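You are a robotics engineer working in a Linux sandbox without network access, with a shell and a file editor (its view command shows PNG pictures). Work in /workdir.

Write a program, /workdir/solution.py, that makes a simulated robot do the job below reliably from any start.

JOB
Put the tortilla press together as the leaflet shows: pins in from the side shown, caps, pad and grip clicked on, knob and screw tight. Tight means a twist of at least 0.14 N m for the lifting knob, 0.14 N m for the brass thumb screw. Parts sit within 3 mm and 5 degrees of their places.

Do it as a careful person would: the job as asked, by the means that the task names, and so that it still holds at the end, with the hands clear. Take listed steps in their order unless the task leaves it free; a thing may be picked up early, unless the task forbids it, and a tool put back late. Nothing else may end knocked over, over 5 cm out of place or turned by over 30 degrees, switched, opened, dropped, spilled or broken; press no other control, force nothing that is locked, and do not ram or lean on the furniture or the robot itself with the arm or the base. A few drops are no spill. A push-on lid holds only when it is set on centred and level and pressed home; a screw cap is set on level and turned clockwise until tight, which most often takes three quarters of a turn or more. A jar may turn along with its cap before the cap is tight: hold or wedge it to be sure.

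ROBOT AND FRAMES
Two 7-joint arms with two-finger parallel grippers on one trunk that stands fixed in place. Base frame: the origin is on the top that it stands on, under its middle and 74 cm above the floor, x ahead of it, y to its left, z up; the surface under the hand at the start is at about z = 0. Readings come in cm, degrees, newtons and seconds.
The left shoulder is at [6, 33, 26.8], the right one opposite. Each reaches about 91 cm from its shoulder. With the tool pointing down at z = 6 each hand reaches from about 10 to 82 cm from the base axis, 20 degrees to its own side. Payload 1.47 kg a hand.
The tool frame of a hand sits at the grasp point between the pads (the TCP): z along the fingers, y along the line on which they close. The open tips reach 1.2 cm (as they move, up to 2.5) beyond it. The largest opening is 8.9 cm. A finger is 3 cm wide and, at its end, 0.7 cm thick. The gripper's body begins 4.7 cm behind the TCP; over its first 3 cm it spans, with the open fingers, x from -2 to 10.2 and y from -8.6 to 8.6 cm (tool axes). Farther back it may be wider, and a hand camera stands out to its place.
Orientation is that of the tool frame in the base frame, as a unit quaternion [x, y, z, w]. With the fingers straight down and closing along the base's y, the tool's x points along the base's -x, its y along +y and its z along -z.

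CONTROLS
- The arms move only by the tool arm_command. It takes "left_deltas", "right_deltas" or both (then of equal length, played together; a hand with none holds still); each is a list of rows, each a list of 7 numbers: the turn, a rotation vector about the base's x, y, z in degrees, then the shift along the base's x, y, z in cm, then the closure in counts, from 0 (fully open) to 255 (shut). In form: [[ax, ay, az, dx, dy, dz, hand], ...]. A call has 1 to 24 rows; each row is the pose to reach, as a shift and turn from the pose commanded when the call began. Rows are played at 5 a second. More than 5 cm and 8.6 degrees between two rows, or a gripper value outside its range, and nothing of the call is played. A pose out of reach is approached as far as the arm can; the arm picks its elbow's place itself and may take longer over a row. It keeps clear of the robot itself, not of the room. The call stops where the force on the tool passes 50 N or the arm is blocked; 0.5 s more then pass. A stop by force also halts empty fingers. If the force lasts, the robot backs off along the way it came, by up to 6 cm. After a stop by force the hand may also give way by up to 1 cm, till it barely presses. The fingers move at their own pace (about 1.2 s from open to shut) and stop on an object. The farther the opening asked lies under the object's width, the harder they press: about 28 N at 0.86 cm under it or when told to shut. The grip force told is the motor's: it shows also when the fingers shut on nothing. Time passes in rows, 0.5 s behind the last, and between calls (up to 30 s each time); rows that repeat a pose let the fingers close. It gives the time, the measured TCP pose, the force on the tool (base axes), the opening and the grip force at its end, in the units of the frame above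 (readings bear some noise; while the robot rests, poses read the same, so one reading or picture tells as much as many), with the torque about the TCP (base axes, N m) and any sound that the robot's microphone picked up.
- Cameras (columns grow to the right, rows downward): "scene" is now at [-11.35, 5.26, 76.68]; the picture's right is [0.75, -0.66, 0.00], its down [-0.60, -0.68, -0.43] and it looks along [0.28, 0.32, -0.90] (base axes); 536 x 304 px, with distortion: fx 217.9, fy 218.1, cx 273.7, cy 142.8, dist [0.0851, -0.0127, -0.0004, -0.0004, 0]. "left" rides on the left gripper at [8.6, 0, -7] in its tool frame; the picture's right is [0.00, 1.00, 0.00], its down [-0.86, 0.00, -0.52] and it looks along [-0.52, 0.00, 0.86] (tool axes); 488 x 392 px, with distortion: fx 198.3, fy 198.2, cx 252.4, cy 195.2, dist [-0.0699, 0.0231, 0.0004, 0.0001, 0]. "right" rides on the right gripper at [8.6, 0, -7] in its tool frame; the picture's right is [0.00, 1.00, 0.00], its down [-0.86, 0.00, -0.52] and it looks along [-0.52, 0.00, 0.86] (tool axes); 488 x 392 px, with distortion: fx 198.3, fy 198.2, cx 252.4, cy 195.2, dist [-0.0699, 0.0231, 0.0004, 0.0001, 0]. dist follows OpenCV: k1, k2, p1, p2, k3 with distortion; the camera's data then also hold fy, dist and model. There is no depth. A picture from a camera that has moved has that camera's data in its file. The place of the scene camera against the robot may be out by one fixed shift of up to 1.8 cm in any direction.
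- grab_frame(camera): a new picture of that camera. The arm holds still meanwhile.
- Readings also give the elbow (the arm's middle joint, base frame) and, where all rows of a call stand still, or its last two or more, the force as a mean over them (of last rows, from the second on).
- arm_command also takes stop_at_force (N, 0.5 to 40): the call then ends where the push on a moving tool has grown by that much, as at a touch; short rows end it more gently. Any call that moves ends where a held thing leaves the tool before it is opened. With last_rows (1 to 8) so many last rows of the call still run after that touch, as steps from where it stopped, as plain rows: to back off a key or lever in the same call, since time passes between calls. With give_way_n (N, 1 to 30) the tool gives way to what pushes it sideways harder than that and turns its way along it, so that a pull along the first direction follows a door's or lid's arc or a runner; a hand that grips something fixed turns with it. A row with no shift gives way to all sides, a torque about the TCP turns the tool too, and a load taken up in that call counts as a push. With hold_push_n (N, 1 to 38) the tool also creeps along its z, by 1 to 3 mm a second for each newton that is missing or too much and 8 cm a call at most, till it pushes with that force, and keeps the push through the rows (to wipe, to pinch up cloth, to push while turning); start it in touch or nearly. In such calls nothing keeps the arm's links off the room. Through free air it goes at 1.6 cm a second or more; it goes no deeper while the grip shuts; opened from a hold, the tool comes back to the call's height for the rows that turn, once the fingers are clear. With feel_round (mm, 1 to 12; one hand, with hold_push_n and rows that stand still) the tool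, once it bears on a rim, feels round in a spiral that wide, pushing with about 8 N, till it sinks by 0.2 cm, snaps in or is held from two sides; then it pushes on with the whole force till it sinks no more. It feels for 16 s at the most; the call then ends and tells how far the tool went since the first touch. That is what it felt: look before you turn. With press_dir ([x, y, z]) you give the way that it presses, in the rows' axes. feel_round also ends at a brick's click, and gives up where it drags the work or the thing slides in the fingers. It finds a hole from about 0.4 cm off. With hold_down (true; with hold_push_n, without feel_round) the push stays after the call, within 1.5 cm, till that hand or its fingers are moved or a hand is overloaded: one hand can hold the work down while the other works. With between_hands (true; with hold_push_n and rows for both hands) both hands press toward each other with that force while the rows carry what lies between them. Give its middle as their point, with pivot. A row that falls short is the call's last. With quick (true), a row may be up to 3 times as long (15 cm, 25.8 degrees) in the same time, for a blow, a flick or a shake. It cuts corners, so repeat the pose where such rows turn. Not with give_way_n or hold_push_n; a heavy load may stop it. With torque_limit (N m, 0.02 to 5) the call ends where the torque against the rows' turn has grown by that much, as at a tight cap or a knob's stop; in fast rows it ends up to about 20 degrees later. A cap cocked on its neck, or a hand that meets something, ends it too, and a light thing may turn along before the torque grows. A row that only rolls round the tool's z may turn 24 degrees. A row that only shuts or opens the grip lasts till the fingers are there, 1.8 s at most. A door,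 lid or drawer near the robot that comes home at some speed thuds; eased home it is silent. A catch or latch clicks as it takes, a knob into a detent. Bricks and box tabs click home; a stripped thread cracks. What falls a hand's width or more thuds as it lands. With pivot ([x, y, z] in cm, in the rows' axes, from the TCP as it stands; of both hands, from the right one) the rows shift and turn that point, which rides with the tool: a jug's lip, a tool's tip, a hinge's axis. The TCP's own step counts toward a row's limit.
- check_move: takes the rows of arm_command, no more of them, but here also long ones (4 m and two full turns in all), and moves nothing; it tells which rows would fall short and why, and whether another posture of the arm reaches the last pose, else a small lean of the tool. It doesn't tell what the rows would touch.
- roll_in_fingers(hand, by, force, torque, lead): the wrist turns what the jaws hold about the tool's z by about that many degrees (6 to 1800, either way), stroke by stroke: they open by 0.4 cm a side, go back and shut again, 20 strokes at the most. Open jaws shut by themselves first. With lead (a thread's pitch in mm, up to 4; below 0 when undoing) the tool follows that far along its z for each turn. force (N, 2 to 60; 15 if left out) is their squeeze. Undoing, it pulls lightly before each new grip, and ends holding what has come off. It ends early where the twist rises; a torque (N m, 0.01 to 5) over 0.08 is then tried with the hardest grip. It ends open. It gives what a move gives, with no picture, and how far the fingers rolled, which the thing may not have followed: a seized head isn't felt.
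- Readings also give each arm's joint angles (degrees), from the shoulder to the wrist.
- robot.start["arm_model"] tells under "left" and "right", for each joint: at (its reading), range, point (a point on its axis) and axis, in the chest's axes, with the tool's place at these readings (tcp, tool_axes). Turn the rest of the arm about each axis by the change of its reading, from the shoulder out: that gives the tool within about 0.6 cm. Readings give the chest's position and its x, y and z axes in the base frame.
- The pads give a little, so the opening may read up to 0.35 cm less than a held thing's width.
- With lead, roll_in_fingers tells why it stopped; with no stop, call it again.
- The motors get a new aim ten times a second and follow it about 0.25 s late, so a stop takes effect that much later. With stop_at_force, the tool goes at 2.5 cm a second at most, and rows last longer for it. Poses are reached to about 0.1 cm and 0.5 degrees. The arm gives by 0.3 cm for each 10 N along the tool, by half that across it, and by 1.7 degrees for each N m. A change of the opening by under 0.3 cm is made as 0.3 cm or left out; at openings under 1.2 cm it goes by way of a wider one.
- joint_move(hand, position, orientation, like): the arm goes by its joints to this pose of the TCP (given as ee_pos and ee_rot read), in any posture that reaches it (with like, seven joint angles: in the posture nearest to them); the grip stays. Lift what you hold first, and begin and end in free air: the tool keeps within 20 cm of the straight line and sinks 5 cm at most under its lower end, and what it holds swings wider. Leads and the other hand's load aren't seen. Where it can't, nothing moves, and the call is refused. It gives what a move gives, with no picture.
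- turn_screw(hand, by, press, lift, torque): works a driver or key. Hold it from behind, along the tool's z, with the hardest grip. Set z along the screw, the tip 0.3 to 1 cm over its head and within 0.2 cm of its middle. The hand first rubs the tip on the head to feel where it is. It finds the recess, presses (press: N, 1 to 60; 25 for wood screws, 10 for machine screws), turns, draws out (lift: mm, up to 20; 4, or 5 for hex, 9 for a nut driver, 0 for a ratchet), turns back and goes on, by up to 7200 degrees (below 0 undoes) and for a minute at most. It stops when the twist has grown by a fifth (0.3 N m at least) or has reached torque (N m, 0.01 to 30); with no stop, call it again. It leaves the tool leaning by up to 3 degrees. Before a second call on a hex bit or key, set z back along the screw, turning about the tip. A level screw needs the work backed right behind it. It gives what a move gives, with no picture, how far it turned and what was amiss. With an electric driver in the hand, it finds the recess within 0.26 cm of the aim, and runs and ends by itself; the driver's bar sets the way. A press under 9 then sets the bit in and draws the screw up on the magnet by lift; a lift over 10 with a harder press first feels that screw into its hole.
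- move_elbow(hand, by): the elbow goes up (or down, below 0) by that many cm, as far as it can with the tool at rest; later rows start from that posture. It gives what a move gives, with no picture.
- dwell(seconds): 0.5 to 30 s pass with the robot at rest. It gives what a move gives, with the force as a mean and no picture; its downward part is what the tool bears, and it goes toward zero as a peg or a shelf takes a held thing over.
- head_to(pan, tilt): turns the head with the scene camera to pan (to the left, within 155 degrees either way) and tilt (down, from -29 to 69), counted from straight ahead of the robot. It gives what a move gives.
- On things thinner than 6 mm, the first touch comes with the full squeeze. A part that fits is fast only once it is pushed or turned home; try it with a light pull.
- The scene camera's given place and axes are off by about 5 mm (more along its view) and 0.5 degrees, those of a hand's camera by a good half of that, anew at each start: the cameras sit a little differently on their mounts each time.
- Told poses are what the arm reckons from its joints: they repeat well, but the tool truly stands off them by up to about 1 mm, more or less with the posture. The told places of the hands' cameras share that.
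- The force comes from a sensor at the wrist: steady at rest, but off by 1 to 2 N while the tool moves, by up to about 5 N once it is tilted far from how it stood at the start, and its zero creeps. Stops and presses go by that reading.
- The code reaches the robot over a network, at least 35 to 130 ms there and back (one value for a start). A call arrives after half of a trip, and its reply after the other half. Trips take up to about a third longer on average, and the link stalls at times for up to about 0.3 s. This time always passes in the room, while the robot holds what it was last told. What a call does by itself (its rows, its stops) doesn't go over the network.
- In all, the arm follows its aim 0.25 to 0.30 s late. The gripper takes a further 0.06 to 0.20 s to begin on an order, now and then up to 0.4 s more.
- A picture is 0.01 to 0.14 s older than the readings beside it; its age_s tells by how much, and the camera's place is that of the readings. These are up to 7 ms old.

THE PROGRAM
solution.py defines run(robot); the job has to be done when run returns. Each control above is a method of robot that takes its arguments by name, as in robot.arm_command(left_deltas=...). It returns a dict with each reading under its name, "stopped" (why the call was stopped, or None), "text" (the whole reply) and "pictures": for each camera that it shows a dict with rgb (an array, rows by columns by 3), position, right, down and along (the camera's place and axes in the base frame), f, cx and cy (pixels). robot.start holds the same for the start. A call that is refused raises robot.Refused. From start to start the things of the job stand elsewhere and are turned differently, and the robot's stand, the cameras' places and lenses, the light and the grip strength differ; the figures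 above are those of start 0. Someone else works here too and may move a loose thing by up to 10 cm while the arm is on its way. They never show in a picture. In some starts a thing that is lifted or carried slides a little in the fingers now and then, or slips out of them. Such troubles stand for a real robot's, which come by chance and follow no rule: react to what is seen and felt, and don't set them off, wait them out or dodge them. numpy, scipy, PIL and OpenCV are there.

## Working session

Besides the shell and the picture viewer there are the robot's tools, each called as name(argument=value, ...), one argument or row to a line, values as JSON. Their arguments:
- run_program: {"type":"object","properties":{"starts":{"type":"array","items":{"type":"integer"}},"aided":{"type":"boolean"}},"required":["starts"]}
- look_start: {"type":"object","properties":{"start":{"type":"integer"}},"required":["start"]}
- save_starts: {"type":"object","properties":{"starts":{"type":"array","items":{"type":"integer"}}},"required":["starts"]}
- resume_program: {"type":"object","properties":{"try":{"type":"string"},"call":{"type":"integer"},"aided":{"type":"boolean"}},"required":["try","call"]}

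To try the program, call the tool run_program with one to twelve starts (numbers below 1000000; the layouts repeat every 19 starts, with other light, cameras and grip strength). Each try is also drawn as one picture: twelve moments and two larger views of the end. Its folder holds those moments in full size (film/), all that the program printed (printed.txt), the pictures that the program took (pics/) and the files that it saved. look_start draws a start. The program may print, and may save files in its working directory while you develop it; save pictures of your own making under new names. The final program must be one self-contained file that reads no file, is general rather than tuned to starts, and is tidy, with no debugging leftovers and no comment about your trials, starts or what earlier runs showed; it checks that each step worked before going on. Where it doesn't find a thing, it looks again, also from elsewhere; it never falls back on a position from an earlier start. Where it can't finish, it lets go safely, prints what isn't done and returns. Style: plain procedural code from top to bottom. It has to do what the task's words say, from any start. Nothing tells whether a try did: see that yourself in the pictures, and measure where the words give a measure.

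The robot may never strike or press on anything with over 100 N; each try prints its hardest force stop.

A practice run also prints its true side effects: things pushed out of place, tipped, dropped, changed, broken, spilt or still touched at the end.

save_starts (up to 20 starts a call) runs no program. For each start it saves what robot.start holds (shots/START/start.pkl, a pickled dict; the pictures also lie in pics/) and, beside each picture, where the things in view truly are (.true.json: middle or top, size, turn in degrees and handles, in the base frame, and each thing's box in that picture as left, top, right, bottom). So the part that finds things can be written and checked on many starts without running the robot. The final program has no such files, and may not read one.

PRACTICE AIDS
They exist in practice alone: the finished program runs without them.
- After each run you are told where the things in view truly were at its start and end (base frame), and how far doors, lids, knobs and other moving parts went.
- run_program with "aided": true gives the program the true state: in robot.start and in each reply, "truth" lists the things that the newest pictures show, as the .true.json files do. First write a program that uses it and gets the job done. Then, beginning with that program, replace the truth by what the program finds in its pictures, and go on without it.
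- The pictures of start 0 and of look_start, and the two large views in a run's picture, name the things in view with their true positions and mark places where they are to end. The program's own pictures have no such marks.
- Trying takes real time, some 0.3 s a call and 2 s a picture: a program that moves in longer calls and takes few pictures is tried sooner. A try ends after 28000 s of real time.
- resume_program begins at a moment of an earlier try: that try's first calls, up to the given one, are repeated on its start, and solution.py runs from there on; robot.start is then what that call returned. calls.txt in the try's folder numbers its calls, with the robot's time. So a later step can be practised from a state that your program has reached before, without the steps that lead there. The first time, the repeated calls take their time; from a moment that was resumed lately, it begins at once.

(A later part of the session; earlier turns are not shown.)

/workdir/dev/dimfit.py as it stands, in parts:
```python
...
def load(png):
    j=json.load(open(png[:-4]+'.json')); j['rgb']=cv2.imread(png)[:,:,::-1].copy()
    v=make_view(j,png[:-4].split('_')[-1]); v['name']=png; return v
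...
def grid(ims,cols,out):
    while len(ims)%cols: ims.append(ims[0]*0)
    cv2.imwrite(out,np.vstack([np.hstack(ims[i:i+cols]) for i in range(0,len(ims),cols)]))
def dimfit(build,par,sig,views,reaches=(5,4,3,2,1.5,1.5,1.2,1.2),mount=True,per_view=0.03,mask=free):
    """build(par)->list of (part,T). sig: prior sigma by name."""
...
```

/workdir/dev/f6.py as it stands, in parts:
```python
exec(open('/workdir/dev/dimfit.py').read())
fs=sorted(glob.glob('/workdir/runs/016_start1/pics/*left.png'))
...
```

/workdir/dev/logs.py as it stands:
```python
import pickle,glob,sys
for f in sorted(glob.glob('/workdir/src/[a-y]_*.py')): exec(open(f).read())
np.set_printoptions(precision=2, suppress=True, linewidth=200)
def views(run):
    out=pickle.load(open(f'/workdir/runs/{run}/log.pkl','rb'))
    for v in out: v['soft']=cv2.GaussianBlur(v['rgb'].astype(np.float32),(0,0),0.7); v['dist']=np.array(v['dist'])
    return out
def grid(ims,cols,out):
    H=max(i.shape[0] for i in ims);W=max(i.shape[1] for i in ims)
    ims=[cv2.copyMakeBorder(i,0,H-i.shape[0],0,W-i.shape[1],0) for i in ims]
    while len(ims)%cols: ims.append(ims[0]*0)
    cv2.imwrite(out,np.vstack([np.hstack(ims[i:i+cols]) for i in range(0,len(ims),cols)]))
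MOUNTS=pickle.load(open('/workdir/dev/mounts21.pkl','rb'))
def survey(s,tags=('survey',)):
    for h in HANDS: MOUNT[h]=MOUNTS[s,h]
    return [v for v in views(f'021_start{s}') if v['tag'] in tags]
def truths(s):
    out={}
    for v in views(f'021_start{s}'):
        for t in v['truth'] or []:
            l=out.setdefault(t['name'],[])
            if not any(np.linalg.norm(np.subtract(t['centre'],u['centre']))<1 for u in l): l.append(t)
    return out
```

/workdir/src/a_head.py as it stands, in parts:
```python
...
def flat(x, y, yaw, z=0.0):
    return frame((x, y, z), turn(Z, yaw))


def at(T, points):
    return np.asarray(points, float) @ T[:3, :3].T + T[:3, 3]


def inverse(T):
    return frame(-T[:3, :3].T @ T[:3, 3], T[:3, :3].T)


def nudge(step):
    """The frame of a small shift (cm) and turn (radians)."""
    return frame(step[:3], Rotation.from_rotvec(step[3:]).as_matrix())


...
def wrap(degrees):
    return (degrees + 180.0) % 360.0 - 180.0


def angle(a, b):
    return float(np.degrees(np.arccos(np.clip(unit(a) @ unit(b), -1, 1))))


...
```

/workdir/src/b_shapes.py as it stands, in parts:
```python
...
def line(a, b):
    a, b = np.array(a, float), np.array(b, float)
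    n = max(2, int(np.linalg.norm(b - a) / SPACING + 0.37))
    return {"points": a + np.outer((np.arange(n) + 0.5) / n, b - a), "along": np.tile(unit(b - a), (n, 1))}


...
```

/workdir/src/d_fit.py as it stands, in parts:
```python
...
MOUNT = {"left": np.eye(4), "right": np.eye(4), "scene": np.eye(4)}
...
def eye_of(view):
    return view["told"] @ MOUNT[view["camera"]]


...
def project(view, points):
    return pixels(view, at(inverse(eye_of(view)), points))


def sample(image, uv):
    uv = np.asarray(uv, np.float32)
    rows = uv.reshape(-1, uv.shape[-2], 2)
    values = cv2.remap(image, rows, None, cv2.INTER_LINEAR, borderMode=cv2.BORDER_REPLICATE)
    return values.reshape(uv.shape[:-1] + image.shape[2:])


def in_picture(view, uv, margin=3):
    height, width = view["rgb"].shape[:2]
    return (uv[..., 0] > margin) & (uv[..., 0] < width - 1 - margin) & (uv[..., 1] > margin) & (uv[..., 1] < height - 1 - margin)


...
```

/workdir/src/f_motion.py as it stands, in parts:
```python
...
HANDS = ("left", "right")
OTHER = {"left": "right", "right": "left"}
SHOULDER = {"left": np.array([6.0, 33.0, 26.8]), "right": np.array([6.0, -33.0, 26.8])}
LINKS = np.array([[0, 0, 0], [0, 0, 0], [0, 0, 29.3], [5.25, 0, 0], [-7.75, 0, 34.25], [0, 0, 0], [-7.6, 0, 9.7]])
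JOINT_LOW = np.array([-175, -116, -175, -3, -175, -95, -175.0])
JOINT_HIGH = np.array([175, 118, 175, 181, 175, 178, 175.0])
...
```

View /workdir/v/a.png

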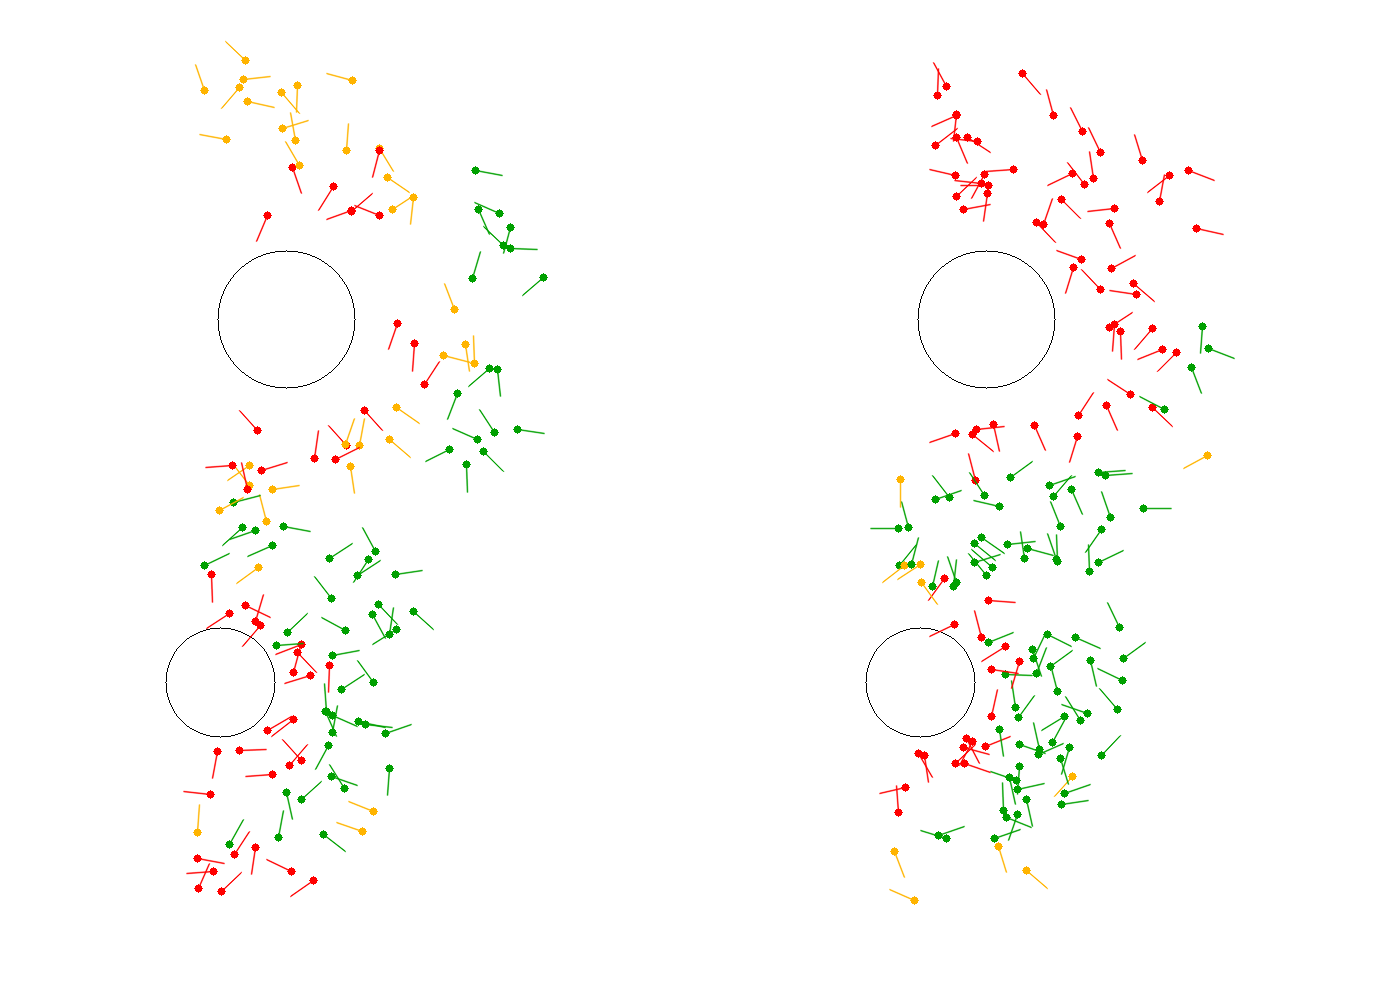

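```bash
cd /workdir && cat > dev/g6.py <<'EOF'
exec(open('/workdir/dev/logs.py').read())
import time
def chain(hand, joints):
    side = -1.0 if hand == "left" else 1.0
    R, p, places, axes = np.tile(np.eye(3), (len(joints), 1, 1)), SHOULDER[hand], [], []
    for i, a in enumerate(np.radians(joints).T):
        p, axis = p + R @ LINKS[i], Y if i % 2 else Z * side
        places.append(p)
        axes.append(R @ axis)
        R = R @ Rotation.from_rotvec(np.outer(a, axis)).as_matrix()
    return p + R[:, :, 2] * 15.0, R * [-1, -1, 1], np.stack(places, 1), np.stack(axes, 1)
def postures(hand, Ts, margin=4.0):
    side = -1.0 if hand == "left" else 1.0
    wrist = Ts[:, :3, 3] - Ts[:, :3, 2] * 24.7 - SHOULDER[hand]
    q = np.tile([0, -10, 0, 120, 0, 70, 0.0], (len(Ts), 1))
    q[:, 0] = side * np.degrees(np.arctan2(wrist[:, 1], wrist[:, 0]))
    rest = chain(hand, q)[1].transpose(0, 2, 1) @ Ts[:, :3, :3]
    q[:, 6] = side * np.degrees(np.arctan2(rest[:, 1, 0] - rest[:, 0, 1], rest[:, 0, 0] + rest[:, 1, 1]))
    for count in range(30):
        p, R, places, axes = chain(hand, q)
        error = np.c_[Ts[:, :3, 3] - p, 20 * Rotation.from_matrix(Ts[:, :3, :3] @ R.transpose(0, 2, 1)).as_rotvec()]
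        J = np.concatenate([np.cross(axes, p[:, None] - places), 20 * axes], axis=2)
        solver = J @ np.linalg.inv(J.transpose(0, 2, 1) @ J + 0.3 * np.eye(6))
        step = np.degrees(solver @ error[:, :, None])
        if count < 20:
            step += (np.eye(7) - solver @ J.transpose(0, 2, 1)) @ (q * [0, 0, -0.5, 0, -0.1, 0, 0])[:, :, None]
        q = q + step[:, :, 0] / np.maximum(1, abs(step).max(axis=1) / 20)
        q[:, 6] = wrap(q[:, 6])
        q = np.clip(q, JOINT_LOW + margin, JOINT_HIGH - margin)
    return q, np.linalg.norm(error, axis=1) < 0.05, places
log=pickle.load(open('runs/025_start4/reach.pkl','rb'))
def box(x0,x1,y0,y1,z0,z1,s=1.5): return np.stack(np.meshgrid(*[np.linspace(a,b,int((b-a)/s)+2) for a,b in((x0,x1),(y0,y1),(z0,z1))]),-1).reshape(-1,3)
HP=np.vstack([box(-1.5,1.5,-3,3,-3,2.4),box(-1.2,1.2,-6.9,6.9,-7,-3),box(-2.3,2.3,-5.2,5.2,-8,-4.7),box(-3.7,3.7,-5,5,-26,-8),box(7,10.3,-1.5,1.5,-9,-5.9),box(-6,-3,-1.8,1.8,-15,-9.5)])
for h in HANDS:
    L=[l for l in log if l[0]==h]; Ts=np.array([l[1] for l in L]); t0=time.time(); q,ok,pl=postures(h,Ts); print(h,time.time()-t0,ok.mean())
    good=np.array(['no clear' not in l[2] for l in L]); direct=np.array(['every' in l[2] for l in L])
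    P=np.einsum('nij,pj->npi',Ts[:,:3,:3],HP)+Ts[:,None,:3,3]
    arm=np.concatenate([pl[:,3:4]+(pl[:,4:5]-pl[:,3:4])*np.linspace(0,1,8)[None,:,None],pl[:,5:7]],1)
    d=lambda P,c: np.linalg.norm(P[...,:2]-c,axis=2).min(1)
    F=np.c_[d(P,np.zeros(2)),d(arm,np.zeros(2)),d(P,SHOULDER[h][:2]),d(P,SHOULDER[OTHER[h]][:2]),d(arm,SHOULDER[OTHER[h]][:2])]
    lim=np.array([4.5,10,6.5,7.5,14])
    pred=ok&(F>lim).all(1)
    print('pred ok & good',(pred&good).sum(),'pred ok & bad',(pred&~good).sum(),'pred bad & good',(~pred&good).sum(),'of which ik',(~ok&good).sum(),'direct',(~ok&direct).sum())
    for i in np.where(pred&~good)[0]: print('  FP',Ts[i,:3,3],round(angle(Ts[i,:3,2],-Z)),F[i],q[i].round(),L[i][2][45:90])
    for i in np.where(~pred&direct)[0][:14]: print('  FN',Ts[i,:3,3],round(angle(Ts[i,:3,2],-Z)),ok[i],F[i],q[i].round())
EOF
python3 dev/g6.py
```

```text
left 0.06855535507202148 0.5688888888888889
pred ok & good 167 pred ok & bad 3 pred bad & good 137 of which ik 108 direct 54
  FP [ 8.5  -0.59  4.64] 20 [ 5.04 12.95 24.76 27.31 35.88] [ 83.  -4.  -1. 159.  49.  24.  70.]  arm would meet the robot's body; short by 0.
  FP [ 7.04 -6.27  4.09] 20 [ 5.54 10.58 31.97 20.08 28.4 ] [ 80.   8.   2. 144.  38.  33.  60.]  arm would meet the robot's body; short by 1.
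  FP [9.79 0.99 4.92] 20 [ 4.96 13.11 19.11 31.28 39.14] [ 94. -10.  -5. 167.  61.   8.  96.]  arm would meet the robot's body; short by 0.
  FN [18.82 44.61  5.69] 20 False [41.3  27.7  10.97 70.59 61.24] [-27. -34.   2. 177. -19.  50. 141.]
  FN [ 2.09 14.04  6.38] 0 False [ 7.57 11.57 13.54 40.44 44.69] [102. -47.   0. 177.   0.  44. -36.]
  FN [ -0.66 -11.58   6.64] 20 True [ 4.59  4.86 37.61 15.05 21.88] [  90.   12.    2.  133.   33.   37. -111.]
  FN [22.95 36.73  6.69] 0 False [37.05 30.95 11.   65.68 64.46] [-12. -62.  -0. 177.  -0.  55.  61.]
  FN [  9.43 -13.9    3.34] 0 True [10.54  8.4  40.84 12.94 19.41] [ 86.  19.   0. 129.  -0.  32.  48.]
  FN [ 10.97 -12.65   3.49] 20 True [ 9.03  5.49 39.02 13.23 19.48] [ 93.  20.  -3. 127. -29.  41. -56.]
  FN [22.43 19.75  5.39] 0 False [23.18 29.49 14.9  45.05 54.65] [ 39. -35.  -0. 177.  -0.  35. -50.]
  FN [  6.05 -10.05   4.82] 0 True [ 5.47  6.13 36.8  12.62 22.95] [ 90.  11.  -0. 137.   0.  32.  13.]
  FN [20.9  21.16  3.65] 0 False [19.59 29.61 12.39 48.6  54.69] [  38.  -40.    0.  177.    0.   35. -115.]
  FN [  4.26 -10.72   5.75] 20 True [ 7.87  8.9  37.39 14.6  20.41] [ 84.  17.   2. 126.  23.  50.  45.]
  FN [ 3.31 14.88  4.51] 20 False [ 8.25 14.81 11.57 39.85 45.31] [ 84. -30.  -3. 177.  24.  43.  44.]
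  FN [23.43 16.86  6.22] 20 False [23.55 30.88 13.37 45.07 57.14] [ 38. -38.  -4. 177.  32.  28. -85.]
  FN [15.64 60.28  7.1 ] 21 False [49.11 24.86 16.07 80.15 57.73] [-70. -27.   2. 177.  10.   5. 171.]
  FN [ 0.47 17.02  6.83] 20 False [ 4.57 11.94  9.1  37.16 45.37] [ 110.  -27.   -5.  170.    1.   57. -171.]
right 0.05348706245422363 0.6911111111111111
pred ok & good 153 pred ok & bad 10 pred bad & good 110 of which ik 42 direct 30
  FP [21.09 32.12  7.36] 0 [28.03 13.3  57.11  8.9  15.12] [  77.   49.   -0.   70.    0.   61. -153.] e arm would meet the other arm; short by 6.6 
  FP [17.9  13.37  5.42] 20 [16.18 12.   44.53  9.7  18.14] [ 80.  29.  -1. 107.  -9.  63. -19.] e arm would meet the other arm; short by 0.8 
  FP [21.18 24.99  3.66] 0 [25.78 14.17 53.5  10.9  17.16] [ 75.  38.   0.  96.  -0.  46. 121.] e arm would meet the other arm; short by 0.7 
  FP [23.33 30.    5.6 ] 0 [27.6  14.55 55.73 11.37 17.58] [  75.   47.   -0.   77.    0.   56. -151.] e arm would meet the other arm; short by 4.0 
  FP [24.1  22.04  3.8 ] 20 [25.29 12.25 51.39  8.71 16.06] [ 80.  41.  -3.  91. -19.  58. 126.] e arm would meet the other arm; short by 4.9 
  FP [ 8.41 -2.21  4.98] 20 [ 5.12 13.02 25.12 27.58 33.7 ] [ 77.  -0.  -0. 150.  22.  45.  33.] e arm would meet the robot's body; short by 0
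  FP [23.27 19.93  6.65] 20 [24.48 13.81 52.05  9.43 17.83] [ 77.  41.  -1.  84. -10.  73. -26.] e arm would meet the other arm; short by 2.8 
  FP [28.85 29.45  4.25] 20 [33.83 13.44 59.77  9.81 16.03] [ 78.  58.  -3.  61. -17.  69. 116.] e arm would meet the other arm; short by 6.0 
  FP [22.09 30.21  4.81] 0 [28.29 13.97 58.54  7.81 16.33] [  76.   47.   -0.   78.    0.   55. -125.] e arm would meet the robot's body; short by 7
  FP [24.08 20.39  4.15] 20 [22.02 12.57 49.44  8.79 17.24] [ 81.  34.  -4. 104. -25.  47. 112.] e arm would meet the other arm; short by 1.6 
  FN [ 4.94 10.86  5.05] 0 True [ 5.77  5.22 36.92 15.34 22.17] [ 91.  12.  -0. 135.   0.  33.  74.]
  FN [ 3.68 11.66  3.82] 20 True [ 4.48  4.4  32.51 16.58 25.  ] [ 89.  12.   4. 142.  49.  17.  91.]
  FN [ 20.12 -26.83   3.53] 7 False [26.37 32.17 10.32 53.51 59.67] [ 27. -48.   0. 177.  -3.  47. -19.]
  FN [ 6.96 13.12  4.71] 20 True [ 5.75  3.42 38.53 13.24 21.64] [ 97.  15.  -3. 132. -36.  33. 109.]
  FN [9.97 6.48 5.28] 20 True [ 0.33  6.77 29.08 20.57 29.18] [ 88.   3.  -1. 150. -47.  23.  99.]
  FN [-1.06 14.03  6.87] 0 True [ 7.88  1.7  41.42 11.93 20.24] [ 99.  15.  -0. 127.   0.  38.  -6.]
  FN [ 8.21 16.5   6.74] 6 True [11.43  6.54 42.74  9.75 15.92] [ 90.  20.  -1. 120.  -8.  43. 116.]
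  FN [3.34 9.08 6.03] 0 True [ 3.88  4.1  35.9  14.56 24.07] [ 94.   8.  -0. 139.   0.  33. -17.]
  FN [6.   9.73 6.03] 0 True [ 4.62  6.19 36.71 15.43 23.27] [ 90.   9.  -0. 137.   0.  34. -40.]
  FN [  9.64 -10.68   4.32] 0 False [ 8.35 14.19 12.83 37.64 43.51] [ 81. -26.  -0. 177.  -0.  28. 157.]
  FN [ 9.33 14.57  7.58] 20 True [ 4.92  8.77 34.37 12.38 22.95] [ 88.   9.  -3. 141. -33.  14.  55.]
  FN [ 8.92 -3.27  7.74] 0 True [ 2.66  9.5  23.85 28.2  36.39] [ 84. -17.   0. 162.   0.  34.  31.]
  FN [-1.89 10.59  3.29] 0 True [ 4.57  0.26 38.09 13.74 23.76] [100.  15.  -0. 135.   0.  30.  50.]
  FN [  7.24 -12.88   4.22] 20 False [ 9.52 17.85 13.26 39.01 46.22] [ 75. -26.  -4. 177.  29.  38.  49.]
```

```bash
cd /workdir
cat dev/dimfit.py | head -40; ls runs/019_start1/pics runs/018_start1/pics | grep png | tr '\n' ' '
```

```text
import json,glob,sys
for f in ('a_head','b_shapes','d_fit'): exec(open(f'/workdir/src/{f}.py').read())
np.set_printoptions(precision=3, suppress=True, linewidth=200)
def load(png):
    j=json.load(open(png[:-4]+'.json')); j['rgb']=cv2.imread(png)[:,:,::-1].copy()
    v=make_view(j,png[:-4].split('_')[-1]); v['name']=png; return v
def free(uv): return (uv[:,1]<225)|((abs(uv[:,0]-252)<65)&(uv[:,1]<335))
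def overlay(v,things,sc=4,pad=12,size=None):
    im=cv2.resize(v['rgb'][:,:,::-1],None,fx=sc,fy=sc,interpolation=cv2.INTER_CUBIC); U=[]
    im=(255*(im/255.)**0.75).astype(np.uint8)
    for part,T in things:
        eye=at(inverse(T),eye_of(v)[:3,3]); P,A=edges_from(part,eye); k=~hidden_by(part,eye,P)
        uv=project(v,at(T,P[k])); uv=uv[in_picture(v,uv)]; U.append(uv)
        for u in uv: cv2.circle(im,tuple(int(round(x*16)) for x in (u+.5)*sc-.5),12,(0,255,0),-1,cv2.LINE_AA,4)
    return im,np.vstack(U)
def crop(v,things,c,half,sc=4):
    im,_=overlay(v,things,sc); u=project(v,np.array(c,float))
    return cv2.getRectSubPix(im,(int(2*half[0]*sc),int(2*half[1]*sc)),tuple(map(float,u*sc)))
def grid(ims,cols,out):
    while len(ims)%cols: ims.append(ims[0]*0)
    cv2.imwrite(out,np.vstack([np.hstack(ims[i:i+cols]) for i in range(0,len(ims),cols)]))
def dimfit(build,par,sig,views,reaches=(5,4,3,2,1.5,1.5,1.2,1.2),mount=True,per_view=0.03,mask=free):
    """build(par)->list of (part,T). sig: prior sigma by name."""
    names=list(sig); x0=np.array([par[n] for n in names]); par=dict(par); nv=len(views); N=len(names)
    cam=views[0]['camera']; pv=np.zeros((nv,3)); m=np.zeros(6); M0=MOUNT[cam].copy()
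    for reach in reaches:
        base=build(par); alt=[build({**par,n:par[n]+1e-4}) for n in names]
        H=np.zeros((N+6+3*nv,)*2); g=np.zeros(len(H)); rs=[]
        for vi,v in enumerate(views):
            E=frame(pv[vi])@v['told']@M0@nudge(m); Ei=inverse(E)
            for ti,(part,T) in enumerate(base):
                eye=at(inverse(T),E[:3,3]); P,A=edges_from(part,eye); W=at(T,P); L=at(Ei,W); uv=pixels(v,L)
                k=~hidden_by(part,eye,P)&in_picture(v,uv)&mask(uv)&(L[:,2]>2)
                for tj,(p2,T2) in enumerate(base):
                    if tj!=ti: k&=~hidden_by(p2,at(inverse(T2),E[:3,3]),at(inverse(T2),W))
                if k.sum()<3: continue
                t=unit(pixels(v,at(Ei@T,P+0.01*A))-uv)[k]; n=t[:,::-1]*[1,-1]; uv=uv[k]
                off,st=edge_offsets(v,uv,n,reach); J=np.zeros((k.sum(),len(H)))
                for i,a in enumerate(alt):
                    p2,T2=a[ti]; P2,_=edges_from(p2,eye)
352_left.png 357_left.png 360_left.png 370_left.png 373_left.png 378_left.png 384_left.png 386_left.png 390_left.png 394_left.png 397_left.png 402_left.png 406_left.png 410_left.png 415_left.png 417_left.png 431_left.png 434_left.png 
```

```bash
cd /workdir && cat > dev/g7.py <<'EOF'
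exec(open('/workdir/dev/dimfit.py').read())
MOUNT['left']=nudge(np.array([-0.15,0.1,0.25,*np.radians([-.17,-.05,-.14])]))
D=flat(29.7,3.35,-93); ims=[]
for f in ('018_start1/pics/357','018_start1/pics/378','018_start1/pics/384','019_start1/pics/406','019_start1/pics/410','018_start1/pics/360'):
    try: v=load('runs/'+f+'_left.png')
    except Exception as e: print(e); continue
    g=np.stack(np.meshgrid(np.arange(-12,12,.04),np.arange(15,-15,-.04),[.8]),-1)[:,:,0]
    uv=project(v,at(D,g)); im=sample(v['rgb'],uv)[:,:,::-1].copy(); im[~in_picture(v,uv)]=0; im=(255*(im/255.)**.7).astype(np.uint8)
    for x in range(-12,12,2): cv2.putText(im,str(x),(int((x+12)*25)-5,12),0,.4,(0,255,0)); cv2.line(im,(int((x+12)*25),14),(int((x+12)*25),24),(0,255,0))
    for y in range(-14,15,2): cv2.putText(im,str(y),(0,int((15-y)*25)+4),0,.4,(0,255,0))
    e=at(inverse(D),eye_of(v)[:3,3]); print(f,e); ims.append(im)
grid(ims,3,'v/a.png')
EOF
python3 dev/g7.py
```

```text
018_start1/pics/357 [ -7.603 -11.956  23.331]
018_start1/pics/378 [  5.535 -11.155  13.946]
018_start1/pics/384 [  5.515 -11.146  16.726]
019_start1/pics/406 [-0.93  -2.486 10.578]
019_start1/pics/410 [-0.966 -2.567 19.589]
018_start1/pics/360 [-21.65  -11.489  18.509]
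```

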